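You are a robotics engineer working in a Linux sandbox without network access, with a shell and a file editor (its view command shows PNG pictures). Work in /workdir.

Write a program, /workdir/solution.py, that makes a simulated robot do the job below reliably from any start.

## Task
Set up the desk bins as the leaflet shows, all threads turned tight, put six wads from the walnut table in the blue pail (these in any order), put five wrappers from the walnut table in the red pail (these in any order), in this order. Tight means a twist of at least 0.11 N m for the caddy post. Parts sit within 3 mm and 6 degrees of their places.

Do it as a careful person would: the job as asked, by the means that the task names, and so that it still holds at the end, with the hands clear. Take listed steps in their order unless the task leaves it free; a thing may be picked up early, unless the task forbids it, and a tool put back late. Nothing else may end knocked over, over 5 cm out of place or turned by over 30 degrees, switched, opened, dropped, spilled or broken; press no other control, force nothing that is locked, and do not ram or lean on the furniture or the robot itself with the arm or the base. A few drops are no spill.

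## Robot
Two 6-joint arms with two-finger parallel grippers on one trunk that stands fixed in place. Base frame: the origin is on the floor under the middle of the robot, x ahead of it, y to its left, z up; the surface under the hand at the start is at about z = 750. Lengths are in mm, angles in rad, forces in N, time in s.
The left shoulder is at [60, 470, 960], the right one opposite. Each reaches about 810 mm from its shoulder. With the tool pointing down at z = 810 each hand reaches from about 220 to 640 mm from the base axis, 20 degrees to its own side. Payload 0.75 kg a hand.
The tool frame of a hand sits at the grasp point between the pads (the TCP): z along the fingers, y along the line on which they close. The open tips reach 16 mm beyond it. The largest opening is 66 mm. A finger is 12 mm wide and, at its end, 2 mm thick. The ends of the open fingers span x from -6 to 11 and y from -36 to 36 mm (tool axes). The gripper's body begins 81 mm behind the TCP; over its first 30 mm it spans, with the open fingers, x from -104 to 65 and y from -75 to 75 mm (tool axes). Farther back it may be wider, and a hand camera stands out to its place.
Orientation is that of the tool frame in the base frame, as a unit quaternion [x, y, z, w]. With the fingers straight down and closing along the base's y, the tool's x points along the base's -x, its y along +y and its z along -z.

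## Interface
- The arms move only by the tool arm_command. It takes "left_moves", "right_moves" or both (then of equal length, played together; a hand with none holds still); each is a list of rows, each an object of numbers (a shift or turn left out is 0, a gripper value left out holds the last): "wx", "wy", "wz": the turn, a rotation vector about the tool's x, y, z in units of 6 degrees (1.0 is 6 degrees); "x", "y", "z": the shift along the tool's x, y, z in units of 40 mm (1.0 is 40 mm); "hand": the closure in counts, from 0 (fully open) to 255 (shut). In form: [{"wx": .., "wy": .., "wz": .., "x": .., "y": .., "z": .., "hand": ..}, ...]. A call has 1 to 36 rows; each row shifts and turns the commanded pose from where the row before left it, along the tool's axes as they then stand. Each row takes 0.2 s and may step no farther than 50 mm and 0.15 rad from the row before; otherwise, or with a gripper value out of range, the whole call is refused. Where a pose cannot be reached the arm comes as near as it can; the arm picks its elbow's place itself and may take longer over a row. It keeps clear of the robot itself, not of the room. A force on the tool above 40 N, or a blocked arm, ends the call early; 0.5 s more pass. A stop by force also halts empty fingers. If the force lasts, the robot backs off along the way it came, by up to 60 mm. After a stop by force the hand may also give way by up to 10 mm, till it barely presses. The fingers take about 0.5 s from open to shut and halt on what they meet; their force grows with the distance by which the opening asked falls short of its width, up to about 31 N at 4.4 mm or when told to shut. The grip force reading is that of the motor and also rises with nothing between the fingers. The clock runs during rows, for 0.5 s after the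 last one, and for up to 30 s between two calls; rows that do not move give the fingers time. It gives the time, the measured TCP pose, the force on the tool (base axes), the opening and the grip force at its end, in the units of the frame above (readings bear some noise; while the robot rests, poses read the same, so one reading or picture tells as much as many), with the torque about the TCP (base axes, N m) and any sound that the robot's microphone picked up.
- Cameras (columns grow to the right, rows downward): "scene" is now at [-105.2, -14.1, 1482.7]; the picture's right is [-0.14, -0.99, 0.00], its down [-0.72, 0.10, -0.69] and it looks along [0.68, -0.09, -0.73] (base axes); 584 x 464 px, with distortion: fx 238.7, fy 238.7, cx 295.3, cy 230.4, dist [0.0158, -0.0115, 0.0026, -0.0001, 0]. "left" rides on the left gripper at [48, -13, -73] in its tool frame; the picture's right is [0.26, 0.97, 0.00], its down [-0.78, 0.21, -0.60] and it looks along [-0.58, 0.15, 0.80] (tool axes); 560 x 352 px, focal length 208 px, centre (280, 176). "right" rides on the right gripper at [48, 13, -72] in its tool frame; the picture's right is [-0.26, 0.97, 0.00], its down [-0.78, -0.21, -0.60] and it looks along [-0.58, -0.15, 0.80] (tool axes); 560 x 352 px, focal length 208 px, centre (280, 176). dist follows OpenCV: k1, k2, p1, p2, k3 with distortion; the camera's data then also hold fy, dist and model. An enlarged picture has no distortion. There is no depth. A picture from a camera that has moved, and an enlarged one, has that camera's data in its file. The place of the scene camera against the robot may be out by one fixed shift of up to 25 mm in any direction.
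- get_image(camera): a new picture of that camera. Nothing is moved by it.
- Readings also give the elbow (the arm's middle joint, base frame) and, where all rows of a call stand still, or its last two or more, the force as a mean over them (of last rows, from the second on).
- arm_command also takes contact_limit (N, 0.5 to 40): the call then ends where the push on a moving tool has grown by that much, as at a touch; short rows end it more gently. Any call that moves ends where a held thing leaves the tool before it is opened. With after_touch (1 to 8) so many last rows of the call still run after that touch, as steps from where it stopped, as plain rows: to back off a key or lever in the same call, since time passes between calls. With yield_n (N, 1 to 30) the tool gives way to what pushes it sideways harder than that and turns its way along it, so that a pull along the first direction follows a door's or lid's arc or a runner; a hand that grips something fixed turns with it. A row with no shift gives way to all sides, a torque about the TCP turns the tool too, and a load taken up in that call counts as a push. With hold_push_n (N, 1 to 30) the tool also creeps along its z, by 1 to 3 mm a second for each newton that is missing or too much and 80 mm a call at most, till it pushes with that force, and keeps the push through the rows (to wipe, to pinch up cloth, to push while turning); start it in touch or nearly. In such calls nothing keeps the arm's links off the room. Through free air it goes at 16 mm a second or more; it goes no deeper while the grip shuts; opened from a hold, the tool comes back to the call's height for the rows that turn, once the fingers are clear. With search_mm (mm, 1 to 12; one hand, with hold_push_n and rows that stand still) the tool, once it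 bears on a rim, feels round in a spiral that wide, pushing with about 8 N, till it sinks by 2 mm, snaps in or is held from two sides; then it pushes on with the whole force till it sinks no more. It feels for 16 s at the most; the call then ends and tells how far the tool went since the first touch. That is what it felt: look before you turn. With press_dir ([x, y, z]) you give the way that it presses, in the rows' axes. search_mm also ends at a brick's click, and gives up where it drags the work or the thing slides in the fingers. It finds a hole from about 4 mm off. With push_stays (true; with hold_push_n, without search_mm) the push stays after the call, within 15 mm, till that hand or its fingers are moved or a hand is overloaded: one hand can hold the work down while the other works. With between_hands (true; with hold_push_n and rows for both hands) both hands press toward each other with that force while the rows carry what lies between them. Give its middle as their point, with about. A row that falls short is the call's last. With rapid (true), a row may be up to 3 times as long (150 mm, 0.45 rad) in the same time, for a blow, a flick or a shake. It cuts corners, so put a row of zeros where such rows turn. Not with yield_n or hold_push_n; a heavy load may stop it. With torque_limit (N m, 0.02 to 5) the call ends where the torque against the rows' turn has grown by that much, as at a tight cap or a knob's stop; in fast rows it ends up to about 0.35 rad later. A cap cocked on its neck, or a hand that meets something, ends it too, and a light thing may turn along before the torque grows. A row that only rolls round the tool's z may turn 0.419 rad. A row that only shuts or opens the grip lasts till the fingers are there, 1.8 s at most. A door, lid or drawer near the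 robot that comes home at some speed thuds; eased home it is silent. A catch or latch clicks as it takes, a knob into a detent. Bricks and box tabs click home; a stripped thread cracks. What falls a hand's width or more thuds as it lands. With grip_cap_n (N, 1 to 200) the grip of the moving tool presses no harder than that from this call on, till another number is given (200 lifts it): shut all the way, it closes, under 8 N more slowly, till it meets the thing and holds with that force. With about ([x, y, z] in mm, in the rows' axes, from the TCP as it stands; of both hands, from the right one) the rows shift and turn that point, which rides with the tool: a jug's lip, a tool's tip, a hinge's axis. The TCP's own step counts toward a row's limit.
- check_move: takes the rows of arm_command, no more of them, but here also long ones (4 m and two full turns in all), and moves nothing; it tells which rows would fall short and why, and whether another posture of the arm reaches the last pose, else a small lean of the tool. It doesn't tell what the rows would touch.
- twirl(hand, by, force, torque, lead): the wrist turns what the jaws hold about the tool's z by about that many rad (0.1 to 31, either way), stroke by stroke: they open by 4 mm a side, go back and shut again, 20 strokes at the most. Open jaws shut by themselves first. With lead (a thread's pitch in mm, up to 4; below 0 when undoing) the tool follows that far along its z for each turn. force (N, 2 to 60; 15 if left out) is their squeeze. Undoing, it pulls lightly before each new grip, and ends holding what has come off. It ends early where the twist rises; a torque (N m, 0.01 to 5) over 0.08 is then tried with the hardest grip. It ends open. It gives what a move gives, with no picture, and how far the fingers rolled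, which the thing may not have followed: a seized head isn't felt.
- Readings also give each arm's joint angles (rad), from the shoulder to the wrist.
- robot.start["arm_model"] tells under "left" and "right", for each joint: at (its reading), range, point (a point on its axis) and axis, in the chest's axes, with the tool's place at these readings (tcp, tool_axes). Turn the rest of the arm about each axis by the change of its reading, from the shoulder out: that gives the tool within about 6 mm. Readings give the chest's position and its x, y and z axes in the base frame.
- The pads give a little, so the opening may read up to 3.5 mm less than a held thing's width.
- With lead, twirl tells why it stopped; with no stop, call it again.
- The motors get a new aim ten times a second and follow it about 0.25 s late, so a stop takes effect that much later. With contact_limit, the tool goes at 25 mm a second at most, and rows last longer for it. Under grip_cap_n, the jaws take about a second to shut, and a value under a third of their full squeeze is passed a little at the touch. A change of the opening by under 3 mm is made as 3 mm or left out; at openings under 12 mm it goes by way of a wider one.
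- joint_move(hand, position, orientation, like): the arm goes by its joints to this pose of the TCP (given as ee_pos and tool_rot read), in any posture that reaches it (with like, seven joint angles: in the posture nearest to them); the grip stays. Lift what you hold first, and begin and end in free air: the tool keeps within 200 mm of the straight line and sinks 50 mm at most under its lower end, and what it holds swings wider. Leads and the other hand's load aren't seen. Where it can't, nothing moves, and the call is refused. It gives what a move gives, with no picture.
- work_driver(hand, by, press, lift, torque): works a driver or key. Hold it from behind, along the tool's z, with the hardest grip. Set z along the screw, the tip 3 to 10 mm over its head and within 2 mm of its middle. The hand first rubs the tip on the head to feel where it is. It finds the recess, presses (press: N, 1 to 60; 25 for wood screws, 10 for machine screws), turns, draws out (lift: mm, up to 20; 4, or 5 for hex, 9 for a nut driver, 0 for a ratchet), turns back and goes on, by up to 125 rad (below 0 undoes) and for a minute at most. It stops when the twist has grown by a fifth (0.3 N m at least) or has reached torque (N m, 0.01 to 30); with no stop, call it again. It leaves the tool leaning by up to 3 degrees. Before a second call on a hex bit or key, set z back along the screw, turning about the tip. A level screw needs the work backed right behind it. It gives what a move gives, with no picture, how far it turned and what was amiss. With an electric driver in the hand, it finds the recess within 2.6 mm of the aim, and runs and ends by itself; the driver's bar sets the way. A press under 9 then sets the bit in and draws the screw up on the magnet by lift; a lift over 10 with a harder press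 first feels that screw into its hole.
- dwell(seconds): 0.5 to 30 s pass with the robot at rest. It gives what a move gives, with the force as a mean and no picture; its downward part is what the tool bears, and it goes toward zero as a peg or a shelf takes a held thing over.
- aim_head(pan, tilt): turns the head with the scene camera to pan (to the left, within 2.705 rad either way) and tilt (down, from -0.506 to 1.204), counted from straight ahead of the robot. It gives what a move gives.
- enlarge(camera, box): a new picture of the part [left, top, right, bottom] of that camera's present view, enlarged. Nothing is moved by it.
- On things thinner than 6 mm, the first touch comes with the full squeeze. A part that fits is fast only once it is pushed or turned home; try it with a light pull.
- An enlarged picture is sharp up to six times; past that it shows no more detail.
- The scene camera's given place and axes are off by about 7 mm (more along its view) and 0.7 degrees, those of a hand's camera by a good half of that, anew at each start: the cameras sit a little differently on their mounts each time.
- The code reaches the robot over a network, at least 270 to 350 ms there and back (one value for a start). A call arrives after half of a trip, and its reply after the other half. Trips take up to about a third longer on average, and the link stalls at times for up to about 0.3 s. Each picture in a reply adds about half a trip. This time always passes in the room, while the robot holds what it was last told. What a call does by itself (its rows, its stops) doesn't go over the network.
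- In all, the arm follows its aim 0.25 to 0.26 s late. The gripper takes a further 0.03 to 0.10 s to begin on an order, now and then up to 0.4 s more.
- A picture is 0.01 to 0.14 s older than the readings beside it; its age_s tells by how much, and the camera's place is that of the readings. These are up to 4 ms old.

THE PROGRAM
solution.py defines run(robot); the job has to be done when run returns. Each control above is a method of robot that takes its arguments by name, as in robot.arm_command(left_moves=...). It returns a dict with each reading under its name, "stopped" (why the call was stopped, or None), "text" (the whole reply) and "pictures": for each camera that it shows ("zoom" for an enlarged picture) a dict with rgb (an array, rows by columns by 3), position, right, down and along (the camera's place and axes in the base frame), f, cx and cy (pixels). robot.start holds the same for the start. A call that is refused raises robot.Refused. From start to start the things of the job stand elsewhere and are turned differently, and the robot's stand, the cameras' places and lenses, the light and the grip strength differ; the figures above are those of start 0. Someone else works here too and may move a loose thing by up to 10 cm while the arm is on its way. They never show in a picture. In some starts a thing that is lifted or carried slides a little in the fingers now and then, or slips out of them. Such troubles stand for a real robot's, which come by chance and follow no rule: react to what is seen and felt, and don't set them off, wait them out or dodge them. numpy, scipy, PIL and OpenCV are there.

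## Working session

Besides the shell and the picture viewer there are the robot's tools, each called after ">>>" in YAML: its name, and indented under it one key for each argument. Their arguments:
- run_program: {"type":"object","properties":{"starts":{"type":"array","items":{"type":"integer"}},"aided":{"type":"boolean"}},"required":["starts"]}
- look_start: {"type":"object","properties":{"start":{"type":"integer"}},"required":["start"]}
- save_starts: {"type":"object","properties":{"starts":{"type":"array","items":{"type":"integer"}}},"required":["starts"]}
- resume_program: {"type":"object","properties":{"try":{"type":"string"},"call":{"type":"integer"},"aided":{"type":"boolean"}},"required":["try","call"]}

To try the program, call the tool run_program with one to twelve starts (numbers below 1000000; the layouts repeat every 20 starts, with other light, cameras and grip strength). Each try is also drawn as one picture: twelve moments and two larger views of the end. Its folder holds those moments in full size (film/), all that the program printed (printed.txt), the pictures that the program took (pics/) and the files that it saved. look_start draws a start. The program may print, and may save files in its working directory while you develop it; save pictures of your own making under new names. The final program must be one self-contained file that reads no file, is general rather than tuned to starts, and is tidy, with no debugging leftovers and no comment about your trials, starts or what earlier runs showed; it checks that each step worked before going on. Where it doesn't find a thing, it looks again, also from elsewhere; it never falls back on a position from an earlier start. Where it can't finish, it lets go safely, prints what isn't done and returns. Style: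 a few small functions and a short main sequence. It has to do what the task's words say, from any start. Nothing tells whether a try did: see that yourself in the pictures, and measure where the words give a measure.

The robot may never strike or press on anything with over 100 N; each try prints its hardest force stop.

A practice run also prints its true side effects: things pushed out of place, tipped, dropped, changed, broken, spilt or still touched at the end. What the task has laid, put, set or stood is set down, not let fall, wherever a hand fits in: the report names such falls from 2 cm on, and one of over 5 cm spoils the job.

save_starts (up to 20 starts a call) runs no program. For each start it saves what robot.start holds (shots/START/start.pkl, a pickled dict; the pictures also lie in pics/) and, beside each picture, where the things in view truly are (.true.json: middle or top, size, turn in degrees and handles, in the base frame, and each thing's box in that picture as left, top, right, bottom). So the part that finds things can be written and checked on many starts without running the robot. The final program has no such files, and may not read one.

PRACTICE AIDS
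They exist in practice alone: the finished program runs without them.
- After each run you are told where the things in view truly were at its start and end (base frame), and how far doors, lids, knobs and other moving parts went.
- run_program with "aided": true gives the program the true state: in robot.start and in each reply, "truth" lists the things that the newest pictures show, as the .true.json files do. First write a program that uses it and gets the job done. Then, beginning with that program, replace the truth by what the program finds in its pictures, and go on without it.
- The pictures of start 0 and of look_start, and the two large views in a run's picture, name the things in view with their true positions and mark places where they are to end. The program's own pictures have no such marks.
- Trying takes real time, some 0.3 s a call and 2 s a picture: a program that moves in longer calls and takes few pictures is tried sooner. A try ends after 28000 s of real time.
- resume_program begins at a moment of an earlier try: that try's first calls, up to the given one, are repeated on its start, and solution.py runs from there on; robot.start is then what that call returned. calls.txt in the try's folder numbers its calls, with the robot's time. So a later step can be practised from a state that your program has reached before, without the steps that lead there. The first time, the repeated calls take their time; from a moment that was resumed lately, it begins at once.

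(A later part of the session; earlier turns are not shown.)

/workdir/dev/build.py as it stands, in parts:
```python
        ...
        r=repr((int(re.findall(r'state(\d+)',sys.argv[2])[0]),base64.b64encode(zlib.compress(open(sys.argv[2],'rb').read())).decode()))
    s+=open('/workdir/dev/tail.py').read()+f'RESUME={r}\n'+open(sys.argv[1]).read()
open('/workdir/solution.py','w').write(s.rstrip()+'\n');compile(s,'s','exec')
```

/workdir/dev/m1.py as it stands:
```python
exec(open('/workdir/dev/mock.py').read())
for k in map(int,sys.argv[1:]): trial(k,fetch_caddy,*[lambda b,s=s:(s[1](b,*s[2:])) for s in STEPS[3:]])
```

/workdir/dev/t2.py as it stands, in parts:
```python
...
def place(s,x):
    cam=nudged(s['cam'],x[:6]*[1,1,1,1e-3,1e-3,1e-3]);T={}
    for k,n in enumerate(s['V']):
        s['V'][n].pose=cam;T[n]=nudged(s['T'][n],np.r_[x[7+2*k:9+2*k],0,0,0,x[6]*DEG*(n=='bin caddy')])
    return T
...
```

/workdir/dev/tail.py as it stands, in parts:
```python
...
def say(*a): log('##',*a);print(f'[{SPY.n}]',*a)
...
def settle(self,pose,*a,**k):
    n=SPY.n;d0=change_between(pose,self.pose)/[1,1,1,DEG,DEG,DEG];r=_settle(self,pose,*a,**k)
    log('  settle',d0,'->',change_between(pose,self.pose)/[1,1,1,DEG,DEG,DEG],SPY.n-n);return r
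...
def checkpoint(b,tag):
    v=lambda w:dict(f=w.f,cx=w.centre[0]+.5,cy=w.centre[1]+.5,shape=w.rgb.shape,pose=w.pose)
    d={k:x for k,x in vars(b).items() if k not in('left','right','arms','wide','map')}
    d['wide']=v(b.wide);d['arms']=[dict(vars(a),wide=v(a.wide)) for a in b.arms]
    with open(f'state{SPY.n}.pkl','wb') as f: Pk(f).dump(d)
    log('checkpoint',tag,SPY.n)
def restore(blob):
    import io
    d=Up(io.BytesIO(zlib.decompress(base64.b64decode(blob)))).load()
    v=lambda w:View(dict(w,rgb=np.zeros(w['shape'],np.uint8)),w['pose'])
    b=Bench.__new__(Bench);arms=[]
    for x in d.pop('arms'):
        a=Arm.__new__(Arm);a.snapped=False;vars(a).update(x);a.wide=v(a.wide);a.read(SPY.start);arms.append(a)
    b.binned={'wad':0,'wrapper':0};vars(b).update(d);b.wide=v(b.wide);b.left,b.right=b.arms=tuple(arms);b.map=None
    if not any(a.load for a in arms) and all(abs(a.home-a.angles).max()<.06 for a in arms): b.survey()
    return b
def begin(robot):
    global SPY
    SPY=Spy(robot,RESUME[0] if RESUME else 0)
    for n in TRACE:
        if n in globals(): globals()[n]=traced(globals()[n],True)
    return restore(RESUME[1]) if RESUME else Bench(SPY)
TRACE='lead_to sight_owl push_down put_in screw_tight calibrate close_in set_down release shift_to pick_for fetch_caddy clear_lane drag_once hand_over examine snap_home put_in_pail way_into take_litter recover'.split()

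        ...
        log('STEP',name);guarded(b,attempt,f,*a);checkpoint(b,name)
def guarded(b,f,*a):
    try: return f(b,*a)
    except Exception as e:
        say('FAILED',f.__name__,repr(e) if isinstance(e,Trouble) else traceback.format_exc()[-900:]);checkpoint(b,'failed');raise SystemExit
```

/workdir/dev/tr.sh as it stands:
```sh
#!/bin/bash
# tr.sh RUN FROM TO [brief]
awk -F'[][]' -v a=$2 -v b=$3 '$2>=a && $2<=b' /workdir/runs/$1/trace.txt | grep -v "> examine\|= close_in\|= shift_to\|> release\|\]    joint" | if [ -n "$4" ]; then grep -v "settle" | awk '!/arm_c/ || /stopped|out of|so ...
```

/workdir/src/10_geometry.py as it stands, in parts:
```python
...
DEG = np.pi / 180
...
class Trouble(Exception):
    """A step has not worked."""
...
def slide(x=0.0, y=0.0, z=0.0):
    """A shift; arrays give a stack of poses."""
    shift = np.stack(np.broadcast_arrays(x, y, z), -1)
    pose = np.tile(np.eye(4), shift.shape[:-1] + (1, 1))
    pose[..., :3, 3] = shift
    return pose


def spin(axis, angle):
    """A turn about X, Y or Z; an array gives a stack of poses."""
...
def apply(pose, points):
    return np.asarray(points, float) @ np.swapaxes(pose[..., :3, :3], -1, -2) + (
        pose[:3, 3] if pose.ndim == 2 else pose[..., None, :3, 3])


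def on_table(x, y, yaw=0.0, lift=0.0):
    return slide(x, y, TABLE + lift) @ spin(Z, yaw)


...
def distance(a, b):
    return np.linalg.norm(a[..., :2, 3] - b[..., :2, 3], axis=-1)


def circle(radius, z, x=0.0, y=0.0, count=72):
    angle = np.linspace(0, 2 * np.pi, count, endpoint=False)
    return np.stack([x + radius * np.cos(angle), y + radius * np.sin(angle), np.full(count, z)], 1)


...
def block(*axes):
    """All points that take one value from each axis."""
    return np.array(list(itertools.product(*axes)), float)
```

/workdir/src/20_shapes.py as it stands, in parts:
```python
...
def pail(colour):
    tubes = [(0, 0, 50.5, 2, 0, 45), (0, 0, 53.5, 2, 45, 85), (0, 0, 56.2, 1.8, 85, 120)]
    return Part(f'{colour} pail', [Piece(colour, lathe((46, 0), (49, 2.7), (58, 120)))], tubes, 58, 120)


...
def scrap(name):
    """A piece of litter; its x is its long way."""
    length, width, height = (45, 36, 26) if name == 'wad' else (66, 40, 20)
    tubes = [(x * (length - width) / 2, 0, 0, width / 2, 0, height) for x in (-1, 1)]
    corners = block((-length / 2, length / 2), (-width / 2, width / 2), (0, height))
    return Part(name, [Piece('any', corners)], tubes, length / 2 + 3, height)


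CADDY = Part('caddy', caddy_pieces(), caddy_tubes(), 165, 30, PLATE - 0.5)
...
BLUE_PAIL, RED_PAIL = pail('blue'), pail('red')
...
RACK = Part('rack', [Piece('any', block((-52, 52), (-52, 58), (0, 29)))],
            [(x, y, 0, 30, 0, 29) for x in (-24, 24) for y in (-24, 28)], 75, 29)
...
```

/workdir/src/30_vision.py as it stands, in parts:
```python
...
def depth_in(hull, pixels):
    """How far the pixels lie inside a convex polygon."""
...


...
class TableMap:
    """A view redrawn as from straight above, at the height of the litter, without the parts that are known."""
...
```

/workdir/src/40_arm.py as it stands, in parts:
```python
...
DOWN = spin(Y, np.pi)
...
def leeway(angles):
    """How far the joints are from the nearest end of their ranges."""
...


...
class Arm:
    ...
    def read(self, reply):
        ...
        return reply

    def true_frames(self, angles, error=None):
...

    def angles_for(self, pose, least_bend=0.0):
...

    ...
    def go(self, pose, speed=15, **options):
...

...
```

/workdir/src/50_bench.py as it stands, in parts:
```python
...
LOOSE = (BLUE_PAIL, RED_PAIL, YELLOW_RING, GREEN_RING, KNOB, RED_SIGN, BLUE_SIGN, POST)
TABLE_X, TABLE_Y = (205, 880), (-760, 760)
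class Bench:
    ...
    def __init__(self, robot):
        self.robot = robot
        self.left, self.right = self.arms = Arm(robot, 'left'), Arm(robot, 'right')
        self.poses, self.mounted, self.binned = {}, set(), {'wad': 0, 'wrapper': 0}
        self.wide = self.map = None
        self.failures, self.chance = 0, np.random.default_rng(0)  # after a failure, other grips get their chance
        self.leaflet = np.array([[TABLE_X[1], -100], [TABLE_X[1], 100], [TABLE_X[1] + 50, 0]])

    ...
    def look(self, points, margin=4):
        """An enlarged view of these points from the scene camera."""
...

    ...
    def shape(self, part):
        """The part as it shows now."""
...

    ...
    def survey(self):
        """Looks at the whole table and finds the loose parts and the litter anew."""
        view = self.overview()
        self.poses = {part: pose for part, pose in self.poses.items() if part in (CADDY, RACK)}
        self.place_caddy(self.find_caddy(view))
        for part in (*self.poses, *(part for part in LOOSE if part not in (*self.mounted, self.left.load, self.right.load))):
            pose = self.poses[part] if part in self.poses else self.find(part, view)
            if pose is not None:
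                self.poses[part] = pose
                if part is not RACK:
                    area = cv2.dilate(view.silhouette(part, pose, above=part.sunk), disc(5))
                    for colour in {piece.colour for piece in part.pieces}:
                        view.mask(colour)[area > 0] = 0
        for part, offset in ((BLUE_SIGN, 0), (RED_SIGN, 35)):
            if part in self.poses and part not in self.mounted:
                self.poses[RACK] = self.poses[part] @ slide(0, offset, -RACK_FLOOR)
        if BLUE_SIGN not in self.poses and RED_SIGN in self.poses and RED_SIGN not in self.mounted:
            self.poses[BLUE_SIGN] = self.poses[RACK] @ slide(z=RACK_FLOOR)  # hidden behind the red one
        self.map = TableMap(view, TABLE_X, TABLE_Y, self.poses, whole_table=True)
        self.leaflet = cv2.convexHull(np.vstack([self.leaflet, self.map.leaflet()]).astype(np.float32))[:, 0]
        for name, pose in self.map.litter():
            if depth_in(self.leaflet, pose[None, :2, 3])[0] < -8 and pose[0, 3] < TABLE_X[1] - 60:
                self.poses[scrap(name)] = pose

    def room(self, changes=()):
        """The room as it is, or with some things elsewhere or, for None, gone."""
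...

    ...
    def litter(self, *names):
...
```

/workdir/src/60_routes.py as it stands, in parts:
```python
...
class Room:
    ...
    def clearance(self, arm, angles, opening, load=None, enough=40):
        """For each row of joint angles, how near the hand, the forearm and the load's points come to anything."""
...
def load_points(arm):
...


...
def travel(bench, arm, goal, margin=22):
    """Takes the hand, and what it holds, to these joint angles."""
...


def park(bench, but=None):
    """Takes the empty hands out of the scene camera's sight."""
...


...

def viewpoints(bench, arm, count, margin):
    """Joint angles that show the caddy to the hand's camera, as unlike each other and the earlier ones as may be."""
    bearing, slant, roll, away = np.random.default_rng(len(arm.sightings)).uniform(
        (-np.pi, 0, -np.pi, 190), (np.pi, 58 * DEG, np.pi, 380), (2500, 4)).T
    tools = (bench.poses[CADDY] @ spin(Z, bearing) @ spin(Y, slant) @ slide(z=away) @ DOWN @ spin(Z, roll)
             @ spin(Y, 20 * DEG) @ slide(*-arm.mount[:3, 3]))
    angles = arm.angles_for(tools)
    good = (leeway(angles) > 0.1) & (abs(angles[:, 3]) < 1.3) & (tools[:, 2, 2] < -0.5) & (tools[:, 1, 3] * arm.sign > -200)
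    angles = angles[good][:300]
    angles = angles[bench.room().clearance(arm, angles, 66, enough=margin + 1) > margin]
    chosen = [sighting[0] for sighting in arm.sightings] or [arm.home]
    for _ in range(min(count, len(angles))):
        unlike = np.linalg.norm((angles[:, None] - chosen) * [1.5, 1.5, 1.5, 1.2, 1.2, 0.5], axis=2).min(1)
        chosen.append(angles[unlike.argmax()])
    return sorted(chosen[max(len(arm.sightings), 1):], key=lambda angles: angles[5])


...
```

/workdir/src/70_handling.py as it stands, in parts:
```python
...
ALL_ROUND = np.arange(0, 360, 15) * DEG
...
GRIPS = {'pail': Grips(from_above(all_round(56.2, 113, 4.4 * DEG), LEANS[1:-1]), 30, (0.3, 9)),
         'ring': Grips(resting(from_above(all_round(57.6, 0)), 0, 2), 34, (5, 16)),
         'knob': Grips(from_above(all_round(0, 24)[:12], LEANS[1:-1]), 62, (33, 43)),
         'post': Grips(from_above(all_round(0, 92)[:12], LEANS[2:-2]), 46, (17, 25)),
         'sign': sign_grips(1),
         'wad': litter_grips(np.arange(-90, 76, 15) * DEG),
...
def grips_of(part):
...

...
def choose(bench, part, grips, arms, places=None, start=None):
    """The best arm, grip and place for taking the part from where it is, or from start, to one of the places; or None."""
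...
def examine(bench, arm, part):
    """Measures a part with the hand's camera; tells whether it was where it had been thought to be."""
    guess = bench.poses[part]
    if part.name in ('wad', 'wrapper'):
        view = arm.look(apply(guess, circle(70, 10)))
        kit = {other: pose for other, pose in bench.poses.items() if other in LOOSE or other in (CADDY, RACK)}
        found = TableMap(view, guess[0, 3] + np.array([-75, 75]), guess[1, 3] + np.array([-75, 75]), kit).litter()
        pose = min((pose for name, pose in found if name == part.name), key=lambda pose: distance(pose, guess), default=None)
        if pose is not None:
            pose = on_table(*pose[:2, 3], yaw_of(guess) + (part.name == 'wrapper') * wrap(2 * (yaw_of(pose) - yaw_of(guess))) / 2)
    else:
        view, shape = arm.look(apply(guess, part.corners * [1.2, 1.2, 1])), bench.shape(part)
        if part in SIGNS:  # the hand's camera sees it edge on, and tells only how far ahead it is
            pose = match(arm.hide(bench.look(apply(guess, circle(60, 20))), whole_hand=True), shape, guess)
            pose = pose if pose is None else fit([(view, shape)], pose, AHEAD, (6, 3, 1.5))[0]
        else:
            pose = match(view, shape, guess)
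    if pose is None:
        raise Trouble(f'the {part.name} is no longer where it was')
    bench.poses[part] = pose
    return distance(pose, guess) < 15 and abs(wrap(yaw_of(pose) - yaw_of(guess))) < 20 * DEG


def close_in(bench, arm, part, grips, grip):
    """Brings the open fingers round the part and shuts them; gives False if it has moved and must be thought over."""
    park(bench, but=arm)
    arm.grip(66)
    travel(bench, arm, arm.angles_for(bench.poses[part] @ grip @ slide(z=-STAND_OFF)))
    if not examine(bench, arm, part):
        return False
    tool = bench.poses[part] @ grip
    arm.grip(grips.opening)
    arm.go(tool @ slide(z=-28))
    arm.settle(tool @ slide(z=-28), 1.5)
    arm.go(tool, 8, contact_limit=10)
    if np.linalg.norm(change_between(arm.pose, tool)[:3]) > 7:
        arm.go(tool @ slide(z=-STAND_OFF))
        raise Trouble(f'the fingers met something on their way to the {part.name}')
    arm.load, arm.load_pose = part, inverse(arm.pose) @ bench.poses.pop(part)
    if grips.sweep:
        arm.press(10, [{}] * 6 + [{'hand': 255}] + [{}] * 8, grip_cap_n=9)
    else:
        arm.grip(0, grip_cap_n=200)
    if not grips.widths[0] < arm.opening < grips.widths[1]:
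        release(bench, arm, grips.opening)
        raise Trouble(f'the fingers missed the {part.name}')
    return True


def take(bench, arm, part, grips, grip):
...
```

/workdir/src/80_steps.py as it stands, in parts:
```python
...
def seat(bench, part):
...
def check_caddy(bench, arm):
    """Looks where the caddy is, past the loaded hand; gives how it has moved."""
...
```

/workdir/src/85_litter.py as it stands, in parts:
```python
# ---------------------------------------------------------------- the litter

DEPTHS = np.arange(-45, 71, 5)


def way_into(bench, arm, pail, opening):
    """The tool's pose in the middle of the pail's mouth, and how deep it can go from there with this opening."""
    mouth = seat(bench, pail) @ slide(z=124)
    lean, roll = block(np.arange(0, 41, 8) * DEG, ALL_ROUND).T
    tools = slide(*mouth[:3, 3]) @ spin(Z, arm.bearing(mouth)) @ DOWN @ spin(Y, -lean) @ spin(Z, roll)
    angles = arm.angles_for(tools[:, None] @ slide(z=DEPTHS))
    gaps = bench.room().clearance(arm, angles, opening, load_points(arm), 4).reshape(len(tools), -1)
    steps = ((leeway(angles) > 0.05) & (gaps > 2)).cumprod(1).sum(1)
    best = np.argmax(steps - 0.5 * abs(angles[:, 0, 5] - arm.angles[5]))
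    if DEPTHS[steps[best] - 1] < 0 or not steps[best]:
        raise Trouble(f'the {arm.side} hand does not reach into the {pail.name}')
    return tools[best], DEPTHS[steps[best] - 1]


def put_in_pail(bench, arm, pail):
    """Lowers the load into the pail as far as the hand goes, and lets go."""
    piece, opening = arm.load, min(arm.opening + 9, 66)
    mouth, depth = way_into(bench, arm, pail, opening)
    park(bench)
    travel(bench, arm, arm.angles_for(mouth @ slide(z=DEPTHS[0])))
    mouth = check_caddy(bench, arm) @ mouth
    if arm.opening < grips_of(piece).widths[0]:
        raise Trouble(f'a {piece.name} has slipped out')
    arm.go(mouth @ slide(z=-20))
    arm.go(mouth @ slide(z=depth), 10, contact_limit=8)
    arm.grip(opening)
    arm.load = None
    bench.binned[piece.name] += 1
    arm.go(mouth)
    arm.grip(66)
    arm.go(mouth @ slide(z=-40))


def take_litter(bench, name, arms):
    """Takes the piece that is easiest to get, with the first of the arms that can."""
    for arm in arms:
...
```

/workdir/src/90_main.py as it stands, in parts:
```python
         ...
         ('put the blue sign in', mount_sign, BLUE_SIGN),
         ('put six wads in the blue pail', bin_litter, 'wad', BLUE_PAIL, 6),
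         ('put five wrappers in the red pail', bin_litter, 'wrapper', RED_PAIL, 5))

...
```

```bash
cd /workdir && python3 - <<'E'
def sub(f,a,b):
    s=open(f).read();assert s.count(a)==1,(f,a,s.count(a));open(f,'w').write(s.replace(a,b))
sub('src/50_bench.py',"self.poses, self.mounted, self.binned = {}, set(), {'wad': 0, 'wrapper': 0}","self.poses, self.mounted = {}, set()")
sub('src/50_bench.py',"""        for name, pose in self.map.litter():
            if depth_in(self.leaflet, pose[None, :2, 3])[0] < -8 and pose[0, 3] < TABLE_X[1] - 60:
                self.poses[scrap(name)] = pose
""","""        self.note_litter(self.map)

    def note_litter(self, table_map):
        known = [self.poses[piece] for piece in self.litter('wad', 'wrapper')]
        for name, pose in table_map.litter():
            on_the_table = depth_in(self.leaflet, pose[None, :2, 3])[0] < -8 and TABLE_X[0] < pose[0, 3] < TABLE_X[1] - 60
            if on_the_table and all(distance(pose, other) > 25 for other in known):
                self.poses[scrap(name)] = pose

    def kit(self):
        return {part: pose for part, pose in self.poses.items() if part in (CADDY, RACK, *LOOSE)}
""")
sub('src/70_handling.py',"""        kit = {other: pose for other, pose in bench.poses.items() if other in LOOSE or other in (CADDY, RACK)}
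""","")
sub('src/70_handling.py',"np.array([-75, 75]), kit)","np.array([-75, 75]), bench.kit())")
sub('src/70_handling.py',"arm.settle(tool @ slide(z=-28), 1.5)","arm.settle(tool @ slide(z=-28), 3.5 if grips.sweep else 1.5)")
s=open('src/60_routes.py').read();a=s.index('def viewpoints');b=s.index('    chosen = [sighting')
open('src/60_routes.py','w').write(s[:a]+'''def views_onto(bench, arm, place, most_slant, ranges, margin):
    """Joint angles, drawn at random, that show this place to the hand's camera."""
    bearing, slant, roll, away = np.random.default_rng(len(arm.sightings)).uniform(
        (-np.pi, 0, -np.pi, ranges[0]), (np.pi, most_slant, np.pi, ranges[1]), (2500, 4)).T
    tools = (place @ spin(Z, bearing) @ spin(Y, slant) @ slide(z=away) @ DOWN @ spin(Z, roll)
             @ spin(Y, 20 * DEG) @ slide(*-arm.mount[:3, 3]))
    angles = arm.angles_for(tools)
    good = (leeway(angles) > 0.1) & (abs(angles[:, 3]) < 1.3) & (tools[:, 2, 2] < -0.5) & (tools[:, 1, 3] * arm.sign > -200)
    angles = angles[good][:300]
    return angles[bench.room().clearance(arm, angles, 66, enough=margin + 1) > margin]


def viewpoints(bench, arm, count, margin):
    """Joint angles that show the caddy to the hand's camera, as unlike each other and the earlier ones as may be."""
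    angles = views_onto(bench, arm, bench.poses[CADDY], 58 * DEG, (190, 380), margin)
'''+s[b:])
open('src/85_litter.py','w').write('''# ---------------------------------------------------------------- the litter

DEPTHS = np.arange(-45, 46, 5)
LOOKOUTS = on_table(*np.transpose([(520, 0), (340, 290), (340, -290), (600, 280), (600, -280), (360, 540), (360, -540), (620, 540), (620, -540)]))


def way_into(bench, arm, pail, opening):
    """The tool's pose in the middle of the pail's mouth, and how deep it can go from there with this opening."""
    mouth = seat(bench, pail) @ slide(z=124)
    lean, roll = block(np.arange(0, 41, 8) * DEG, ALL_ROUND).T
    tools = slide(*mouth[:3, 3]) @ spin(Z, arm.bearing(mouth)) @ DOWN @ spin(Y, -lean) @ spin(Z, roll)
    angles = arm.angles_for(tools[:, None] @ slide(z=DEPTHS))
    gaps = bench.room().clearance(arm, angles, opening, load_points(arm), 8).reshape(len(tools), -1)
    steps = ((leeway(angles) > 0.05) & (gaps > 6)).cumprod(1).sum(1)
    best = np.argmax(steps - 0.5 * abs(angles[:, 0, 5] - arm.angles[5]))
    if DEPTHS[steps[best] - 1] < -15 or not steps[best]:
        raise Trouble(f'the {arm.side} hand does not reach into the {pail.name}')
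    return tools[best], DEPTHS[steps[best] - 1]


def put_in_pail(bench, arm, pail):
    """Lowers the load into the pail as far as the fingers have room, and lets go."""
    opening = min(arm.opening + 10, 66)
    mouth, depth = way_into(bench, arm, pail, opening)
    park(bench)
    travel(bench, arm, arm.angles_for(mouth @ slide(z=DEPTHS[0])))
    mouth = check_caddy(bench, arm) @ mouth
    arm.go(mouth @ slide(z=depth), 10)
    if arm.opening < grips_of(arm.load).widths[0]:
        raise Trouble(f'a {arm.load.name} has slipped out')
    arm.grip(opening)
    arm.load = None
    arm.go(mouth @ slide(z=-35))
    arm.grip(66)


def look_down_on(bench, place):
    """Seeks litter round a place with the nearer hand's camera."""
    arm = min(bench.arms, key=lambda arm: distance(arm.shoulder, place))
    angles = views_onto(bench, arm, place, 35 * DEG, (300, 380), 40)
    if len(angles):
        park(bench, but=arm)
        travel(bench, arm, angles[distance(arm.true_frames(angles)[-1] @ arm.mount, place).argmin()])
        view, span = arm.look(apply(place, circle(170, 0))), np.array([-190, 190])
        bench.note_litter(TableMap(view, place[0, 3] + span, place[1, 3] + span, bench.kit(), whole_table=True))


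def easiest_piece(bench, name, arms):
    """The nearest piece of this kind that the first of the arms can take, or else the second; with the arm and the grip."""
    for arm in arms:
        for piece in sorted(bench.litter(name), key=lambda piece: distance(bench.poses[piece], arm.shoulder)):
            choice = choose(bench, piece, GRIPS[name], [arm])
            if choice:
                return piece, *choice[:2]
    return None


def take_litter(bench, name, arms):
    """Takes a piece of this kind; where none is known, it looks again, and then with the hands' cameras."""
    if not bench.litter(name):
        park(bench)
        bench.survey()
    for lookout in (*LOOKOUTS, None):
        choice = easiest_piece(bench, name, arms)
        if choice:
            piece, arm, grip = choice
            return take(bench, arm, piece, GRIPS[name], grip)
        if lookout is not None:
            look_down_on(bench, lookout)
    raise Trouble(f'no further {name} is to be had')


def bin_piece(bench, name, pail):
    arms = bench.arms if pail is BLUE_PAIL else bench.arms[::-1]
    for _ in range(4):
        for arm in arms:
            if arm.load:
                return put_in_pail(bench, arm, pail)
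        take_litter(bench, name, arms)
    raise Trouble(f'the {name} could not be taken')


''')
sub('src/90_main.py',"""         ('put six wads in the blue pail', bin_litter, 'wad', BLUE_PAIL, 6),
         ('put five wrappers in the red pail', bin_litter, 'wrapper', RED_PAIL, 5))""","""         *((f'put wad {k + 1} in the blue pail', bin_piece, 'wad', BLUE_PAIL) for k in range(6)),
         *((f'put wrapper {k + 1} in the red pail', bin_piece, 'wrapper', RED_PAIL) for k in range(5)))""")
sub('dev/tail.py',"b.binned={'wad':0,'wrapper':0};","")
sub('dev/tail.py',"take_litter recover'","take_litter recover look_down_on'")
sub('dev/tail.py',"def guarded(","""_attempt=attempt
def attempt(b,f,*a):
    @functools.wraps(f)
    def g(b,*a):
        try: return f(b,*a)
        except Trouble as e:
            say('trouble',f.__name__,*map(show,a),':',e);checkpoint(b,'trouble');raise
    return _attempt(b,g,*a)
def guarded(""")
E
cat > dev/x3.py <<'E'
def run(robot):
  try:
    b=begin(robot);steps(b,15);park(b);b.look(apply(b.poses[CADDY],b.shape(CADDY).corners))
    look_down_on(b,LOOKOUTS[0]);look_down_on(b,LOOKOUTS[3]);park(b)
  except SystemExit: pass
E
(python3 dev/m1.py 0 & python3 dev/m1.py 3; wait) 2>&1 | sed 's/s [lr]:.*r:post0.*r:ring[0-9]*/s/' ; python3 dev/build.py dev/x3.py runs/046_start3/state607.pkl
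```

```text
0 ok 19s r:sign56 r:sign56 l:sign56 l:wad0 >25/0 l:wad0 >25/0 l:wad0 >25/0 r:wad10 >15/16 r:wad0 >15/16 r:wad0 >15/16 r:wrap10 >25/0 r:wrap0 >25/0 r:wrap40 >25/0 l:wrap0 >15/16 l:wrap0 >15/16
3 ok 22s r:sign56 r:sign56 l:sign56 l:wad10 >25/0 l:wad0 >25/0 l:wad0 >25/0 l:wad0 >25/0 r:wad10 >15/16 r:wad10 >15/16 r:wrap10 >25/0 r:wrap0 >25/0 r:wrap0 >25/0 r:wrap0 >25/0 l:wrap0 >15/16
```

>>> resume_program:
  try: "046_start3"
  call: 607

```text
start 3: the program ran to its end; ended at 1564 s after 214 calls; force stops 0; side effects: none; picture: runs/048_start3/film.png
truly, at the start (base frame, mm): bin caddy middle [616.0, 103.0, 765.0], turned -85.0 degrees; blue pail middle [640.0, 370.0, 810.0], turned -84.0 degrees; blue sign middle [485.0, -315.0, 779.0], turned -90.0 degrees; red pail middle [687.0, -163.0, 810.0], turned -101.0 degrees; red sign middle [450.0, -315.0, 779.0], turned -90.0 degrees; caddy post middle [520.0, -315.0, 834.0], turned 90.0 degrees; carrying knob middle [576.0, 491.0, 767.0], turned -90.0 degrees; yellow pail ring middle [767.0, 570.0, 758.0], turned -134.0 degrees; green pail ring middle [687.0, -332.0, 758.0], turned -107.0 degrees; wad middle [535.0, 302.0, 763.0], turned -100.0 degrees; wad middle [294.0, 55.0, 763.0], turned 72.0 degrees; wad middle [569.0, -139.0, 763.0], turned -7.0 degrees; wad middle [387.0, 314.0, 762.0], turned 172.0 degrees; wad middle [435.0, 398.0, 761.0], turned -159.0 degrees; wad middle [274.0, -313.0, 762.0], turned -61.0 degrees; wrapper middle [448.0, 513.0, 760.0], turned -126.0 degrees
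truly, at the end (base frame, mm): bin caddy middle [331.0, 5.0, 765.0], turned -87.0 degrees; blue pail middle [339.0, 87.0, 818.0], turned -85.0 degrees; blue sign middle [266.0, 81.0, 779.0], turned -87.0 degrees; red pail middle [348.0, -75.0, 818.0], turned -88.0 degrees; red sign middle [275.0, -78.0, 779.0], turned -87.0 degrees; caddy post middle [345.0, 5.0, 842.0], turned -162.0 degrees; carrying knob middle [345.0, 6.0, 925.0], turned 3.0 degrees; yellow pail ring middle [339.0, 87.0, 874.0], turned -157.0 degrees; green pail ring middle [348.0, -75.0, 874.0], turned -75.0 degrees; wad middle [338.0, 92.0, 775.0], turned 95.0 degrees; wad middle [370.0, 85.0, 777.0], turned -109.0 degrees; wad middle [331.0, 56.0, 777.0], turned 157.0 degrees; wad middle [306.0, 89.0, 778.0], turned -81.0 degrees; wad middle [353.0, 117.0, 788.0], turned -49.0 degrees; wrapper middle [378.0, -76.0, 784.0], turned 101.0 degrees; wrapper middle [352.0, -47.0, 803.0], turned 96.0 degrees
[643] trouble bin_piece wad blue pail : the fingers met something on their way to the wad
[682] trouble bin_piece wad blue pail : the wad is no longer where it was
[762] trouble bin_piece wrapper red pail : the wrapper did not come up
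```

```bash
cd /workdir; for r in "632 643" "676 694" "752 762"; do W=170 dev/tr.sh 048_start3 $r | grep -v "settle\|checkp\|! \|way_into"; echo; done; grep -c . runs/048_start3/trace.txt; grep "look_down" runs/048_start3/trace.txt
```

```text
[632] arm_c l n=14 p=[339.4 91.2 924. ] F=[-3.4 3.6 -1.4] w=31.5 t=1123.3
[634] fit caddy <[344.6 7.7 750. ] y-86.7 t0.0> d [-0.2 0.3 0. -0. -0. 0.3] share 0.55
[635] arm_c l n=8 p=[338.9 90.8 851.4] F=[ 0.8 -0.5 1.2] w=31.5 t=1127.1
[636] arm_c l n=1 p=[338.6 90.5 850.9] F=[ 0.4 -0.7 0.2] w=41.6 t=1128.1
[637] arm_c l n=6 p=[339. 91. 908.9] F=[ 0.5 -1.1 -3.4] w=41.6 t=1130.2
[638] arm_c l n=1 p=[339.5 90.7 910. ] F=[ 0.4 -0.7 -2.3] w=65.6 t=1131.4
[638] STEP put wad 3 in the blue pail
[638] > take_litter wad (left,right)
[638] > close_in left wad . <[ 0. 0. 19.6] y-165.0 t10.0>
[639] arm_c l n=13 p=[429.8 405.7 829.9] F=[-0.3 0.4 2.1] w=65.6 t=1135.0
[640] = examine left wad -> True 0.0s
[641] arm_c l n=3 p=[434.7 405.3 793.4] F=[-2.3 -0.5 1.2] w=65.6 t=1137.0
[642] arm_c l n=5 {'contact_limit': 10} p=[430.2 404.7 768.8] F=[ 1. -0.3 3.2] w=65.8 t=1139.5 stopped in row 5 (left hand): the force on the tool changed by as much as w
[643] arm_c l n=5 p=[438.8 408.6 832. ] F=[ 0. 0.1 -3.1] w=65.6 t=1141.3
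[643] ## trouble bin_piece wad blue pail : the fingers met something on their way to the wad
[643] > recover

[676] arm_c l n=6 p=[334.5 89.2 910.2] F=[ 0.4 -0.2 -2.7] w=40.3 t=1215.1
[677] arm_c l n=1 p=[335.7 89.2 912.9] F=[-0.2 -2.1 -1.3] w=66.0 t=1216.5
[677] STEP put wad 5 in the blue pail
[677] > take_litter wad (left,right)
[677] > close_in right wad . <[-5. 0. 19.6] y-90.0 t10.0>
[678] arm_c l n=18 p=[ 282.3 522.4 1073.3] F=[3.6 0.2 1. ] w=66.0 t=1221.1
[680] arm_c r n=1 p=[ 279.3 -519.6 1076.9] F=[-0.9 0.1 -0.7] w=65.8 t=1223.7
[681] arm_c r n=24 p=[ 221.8 -513.9 835.6] F=[ 1.3 -0.1 1.6] w=65.8 t=1229.4
[682] ## trouble bin_piece wad blue pail : the wad is no longer where it was
[682] > recover
[683] arm_c r n=24 p=[ 279.8 -519.3 1076.6] F=[-0.6 -0.3 -2.8] w=65.8 t=1235.5
[688] fit caddy <[345. 7.1 750. ] y-87.2 t0.0> d [ 0.6 -0.4 0. 0. -0. -0.4] share 0.63
[688] > take_litter wad (left,right)
[688] > close_in right wad . <[-5. 0. 20.4] y-15.0 t30.0>
[689] arm_c r n=11 p=[ 261.2 -283.4 828. ] F=[0.6 1.1 1.3] w=65.8 t=1242.4
[690] = examine right wad -> True 0.1s
[691] arm_c r n=3 p=[ 270.4 -305.5 791.9] F=[0.3 0.1 2.6] w=65.8 t=1244.4
[692] arm_c r n=4 {'contact_limit': 10} p=[ 276. -319.1 767.9] F=[-0.7 1.9 6.6] w=65.8 t=1246.4
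[693] arm_c r n=15 {'hold_push_n': 10, 'press_dir': [0.49579610296275967, -8.095737900969227e-05, 0.868438954522909], 'grip_cap_n': 9} p=[ 276.3 -319.7 767.9] F=[ 0.1 1.2
[694] arm_c r n=4 p=[ 274.5 -322.2 779.8] F=[ 1.2 2.2 -3.9] w=30.6 t=1255.6
[694] = take_litter wad (left,right) -> True 0.3s
[694] > put_in_pail right blue pail

[752] = examine right wrapper -> True 0.0s
[753] arm_c r n=4 p=[ 398.5 -431.5 793.8] F=[-1.9 -0.2 0.3] w=65.8 t=1411.8
[754] arm_c r n=11 p=[ 399.1 -431.3 793.3] F=[0.1 0.2 0.1] w=65.8 t=1415.0
[755] arm_c r n=11 p=[ 401.1 -428. 794.9] F=[-0.2 0.6 -0.9] w=65.8 t=1418.0
[756] arm_c r n=5 {'contact_limit': 10} p=[ 399.8 -426.7 766.3] F=[0.8 1. 1.6] w=65.8 t=1420.2
[757] arm_c r n=15 {'hold_push_n': 10, 'press_dir': [0.00130085059001333, 0.011142453567284459, 0.9999370747783297], 'grip_cap_n': 9} p=[ 401.6 -427. 765.9] F=[-1.8 0.3 1
[758] arm_c r n=4 p=[ 400.2 -427.2 777. ] F=[0.6 0.8 0. ] w=30.6 t=1428.3 stopped in row 4 (right hand): the held thing left the tool
[759] arm_c r n=3 {'contact_limit': 8} p=[ 401. -427.3 776.2] F=[1.4 0.6 4.4] w=30.8 t=1429.7 stopped in row 3 (right hand): the force on the tool changed by as much as w
[760] arm_c r n=1 p=[ 400.3 -427.2 776.3] F=[-0.6 0.6 1.5] w=30.8 t=1430.7
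[761] arm_c r n=1 p=[ 400.3 -427.3 776.4] F=[1.5 0.4 0.5] w=65.8 t=1432.0
[762] arm_c r n=4 p=[ 397.5 -426.7 822.3] F=[ 0. 0.1 -3.4] w=65.8 t=1433.6
[762] ## trouble bin_piece wrapper red pail : the wrapper did not come up
[762] > recover

348
[815] > look_down_on <[520.   0. 750.] y0.0 t0.0>
[817] > look_down_on <[600. 280. 750.] y0.0 t0.0>
```

View /workdir/runs/048_start3/film.png

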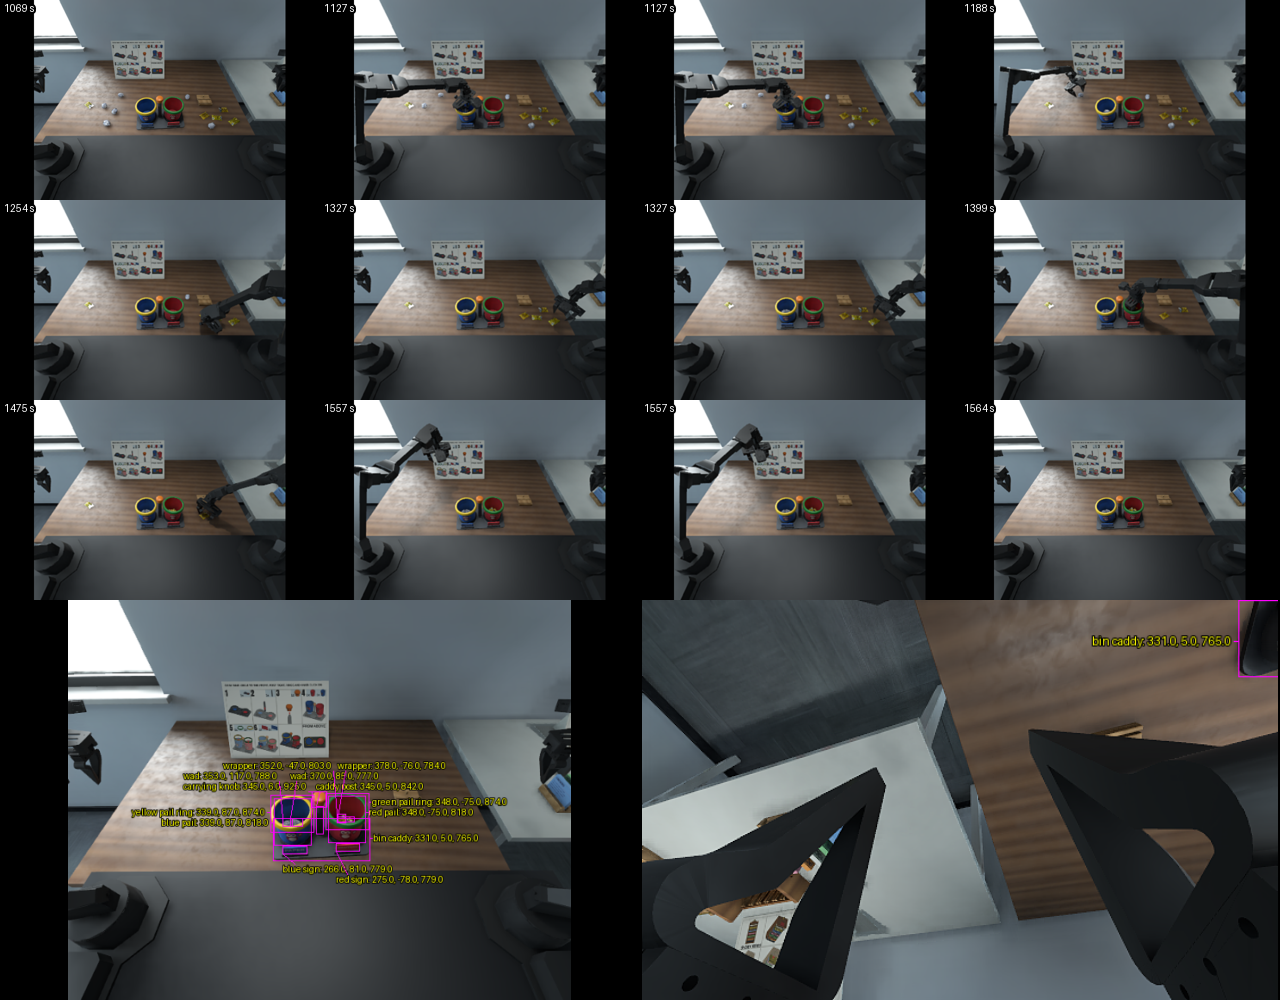

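```bash
cd /workdir && wc -l src/* && cat dev/build.py && cat dev/tail.py
```

```text
  103 src/10_geometry.py
  125 src/20_shapes.py
  299 src/30_vision.py
  253 src/40_arm.py
  112 src/50_bench.py
  162 src/60_routes.py
  292 src/70_handling.py
   78 src/75_caddy.py
  213 src/80_steps.py
   82 src/85_litter.py
   55 src/90_main.py
 1774 total
#!/usr/bin/env python3
# build.py [experiment.py [runs/NNN_startS/stateK.pkl]]
import sys,glob,base64,zlib,re
s=''.join(open(f).read() for f in sorted(glob.glob('/workdir/src/*.py')))
if len(sys.argv)>1:
    r='None'
    if len(sys.argv)>2:
        r=repr((int(re.findall(r'state(\d+)',sys.argv[2])[0]),base64.b64encode(zlib.compress(open(sys.argv[2],'rb').read())).decode()))
    s+=open('/workdir/dev/tail.py').read()+f'RESUME={r}\n'+open(sys.argv[1]).read()
open('/workdir/solution.py','w').write(s.rstrip()+'\n');compile(s,'s','exec')


# ================================================================ development hooks
import pickle, base64, zlib, time, traceback, functools
np.set_printoptions(suppress=True, linewidth=200, precision=1)
NAMES={'bin caddy':CADDY,'blue pail':BLUE_PAIL,'red pail':RED_PAIL,'caddy post':POST,'carrying knob':KNOB,'yellow pail ring':YELLOW_RING,'green pail ring':GREEN_RING,'blue sign':BLUE_SIGN,'red sign':RED_SIGN,'rack':RACK}
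LOGF=open('trace.txt','w')
class Spy:
    def __init__(s,robot,n=0): s.r=robot;s.start=robot.start;s.Refused=robot.Refused;s.n=n;s.last=robot.start;s.truth=None
    def __getattr__(s,name):
        f=getattr(s.r,name)
        def call(**k):
            s.n+=1
            r=f(**k);s.last=r
            if r.get('truth') and r.get('pictures'): s.truth=r['truth']
            if name not in('enlarge','get_image','check_move'):
                side=k.get('hand') or ('left' if 'left_moves' in k else 'right');rows=k.get(side+'_moves',[])
                o={a:b for a,b in k.items() if a not in('left_moves','right_moves','hand','position','orientation')}
                extra=[l for l in r['text'].split('\n') if not l.startswith(('stops so far','left joints','right joints','left_','right_','time_s','chest','head','truth'))]
                log(f"   {name[:5]} {side[0]} n={len(rows)} {o or ''} p={np.array(r[side+'_ee_pos'])} F={np.array(r[side+'_contact_force'])} w={r[side+'_grip_width']} t={r['time_s']}",*[e[:260] for e in extra])
            return r
        return call
SPY=None
def log(*a): print(f'[{SPY.n}]',*a,file=LOGF,flush=True)
def say(*a): log('##',*a);print(f'[{SPY.n}]',*a)
def show(x):
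    if isinstance(x,Part): return x.name
    if isinstance(x,Arm): return x.side
    if isinstance(x,np.ndarray) and x.shape==(4,4): return f"<{x[:3,3]} y{yaw_of(x)/DEG:.1f} t{min(tilt_of(x),np.pi-tilt_of(x))/DEG:.1f}>"
    if isinstance(x,np.ndarray): return str(x) if x.size<8 else f'a{x.shape}'
    if isinstance(x,(tuple,list)): return '('+','.join(show(y) for y in x[:4])+')'
    if isinstance(x,(float,np.floating)): return f'{x:.2f}'
    if isinstance(x,(int,str,bool,np.bool_)) or x is None: return str(x)
    return '.'
def traced(f,enter=False):
    @functools.wraps(f)
    def g(*a,**k):
        if enter: log('>',f.__name__,*[show(x) for x in a if not isinstance(x,Bench)])
        t=time.process_time()
        try: r=f(*a,**k)
        except Trouble as e:
            log('!',f.__name__,e);raise
        if not enter or r is not None: log('=',f.__name__,*[show(x) for x in a if not isinstance(x,Bench)],'->',show(r),f'{time.process_time()-t:.1f}s')
        return r
    return g
_fit=fit
DUMP=[p.name for p in (*LOOSE,CADDY)]
def fit(sights,guess,*a,**k):
    pose,share=_fit(sights,guess,*a,**k)
    if isinstance(sights[0][1],Part):
        if sights[0][0].rgb.shape[1]<900:
            log('  fit',sights[0][1].name,show(pose),'d',change_between(guess,pose)/[1,1,1,DEG,DEG,DEG],f'share {share:.2f}')
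            if DUMP and sights[0][1].name in DUMP: pickle.dump(([(v.pose,v.f,v.centre,cv2.imencode('.png',v.hidden)[1]) for v,_ in sights],guess,a,k),open(f'fit{SPY.n:04d}.pkl','wb'))
            for j,(v,part) in enumerate(sights):
                im=(255*(np.clip(v.rgb[:,:,::-1],0,255)/255.)**.7).astype(np.uint8);im[v.hidden>0]//=2
                for c,P,n in outline(v,part,pose):
                    for u in v.project(apply(pose,P)):
                        if np.all(abs(u)<3000): cv2.circle(im,tuple(int(round(q*16)) for q in u),9,(255,255,255),-1,cv2.LINE_AA,4)
                cv2.imwrite(f'fit{SPY.n:04d}_{j}.jpg',im)
    return pose,share
_settle=Arm.settle
def settle(self,pose,*a,**k):
    n=SPY.n;d0=change_between(pose,self.pose)/[1,1,1,DEG,DEG,DEG];r=_settle(self,pose,*a,**k)
    log('  settle',d0,'->',change_between(pose,self.pose)/[1,1,1,DEG,DEG,DEG],SPY.n-n);return r
Arm.settle=settle
class Pk(pickle.Pickler):
    def persistent_id(s,o):
        if isinstance(o,Part): return next((('n',k) for k,v in NAMES.items() if v is o),('s',o.name,id(o)))
        if isinstance(o,Spy): return ('r',)
class Up(pickle.Unpickler):
    made={}
    def persistent_load(s,i):
        return NAMES[i[1]] if i[0]=='n' else SPY if i[0]=='r' else s.made.setdefault(i,scrap(i[1]))
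def checkpoint(b,tag):
    v=lambda w:dict(f=w.f,cx=w.centre[0]+.5,cy=w.centre[1]+.5,shape=w.rgb.shape,pose=w.pose)
    d={k:x for k,x in vars(b).items() if k not in('left','right','arms','wide','map')}
    d['wide']=v(b.wide);d['arms']=[dict(vars(a),wide=v(a.wide)) for a in b.arms]
    with open(f'state{SPY.n}.pkl','wb') as f: Pk(f).dump(d)
    log('checkpoint',tag,SPY.n)
def restore(blob):
    import io
    d=Up(io.BytesIO(zlib.decompress(base64.b64decode(blob)))).load()
    v=lambda w:View(dict(w,rgb=np.zeros(w['shape'],np.uint8)),w['pose'])
    b=Bench.__new__(Bench);arms=[]
    for x in d.pop('arms'):
        a=Arm.__new__(Arm);a.snapped=False;vars(a).update(x);a.wide=v(a.wide);a.read(SPY.start);arms.append(a)
    vars(b).update(d);b.wide=v(b.wide);b.left,b.right=b.arms=tuple(arms);b.map=None
    if not any(a.load for a in arms) and all(abs(a.home-a.angles).max()<.06 for a in arms): b.survey()
    return b
def begin(robot):
    global SPY
    SPY=Spy(robot,RESUME[0] if RESUME else 0)
    for n in TRACE:
        if n in globals(): globals()[n]=traced(globals()[n],True)
    return restore(RESUME[1]) if RESUME else Bench(SPY)
TRACE='lead_to sight_owl push_down put_in screw_tight calibrate close_in set_down release shift_to pick_for fetch_caddy clear_lane drag_once hand_over examine snap_home put_in_pail way_into take_litter recover look_down_on'.split()

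def steps(b,first,last=99):
    for name,f,*a in STEPS[first:last]:
        log('STEP',name);guarded(b,attempt,f,*a);checkpoint(b,name)
_attempt=attempt
def attempt(b,f,*a):
    @functools.wraps(f)
    def g(b,*a):
        try: return f(b,*a)
        except Trouble as e:
            say('trouble',f.__name__,*map(show,a),':',e);checkpoint(b,'trouble');raise
    return _attempt(b,g,*a)
def guarded(b,f,*a):
    try: return f(b,*a)
    except Exception as e:
        say('FAILED',f.__name__,repr(e) if isinstance(e,Trouble) else traceback.format_exc()[-900:]);checkpoint(b,'failed');raise SystemExit
```

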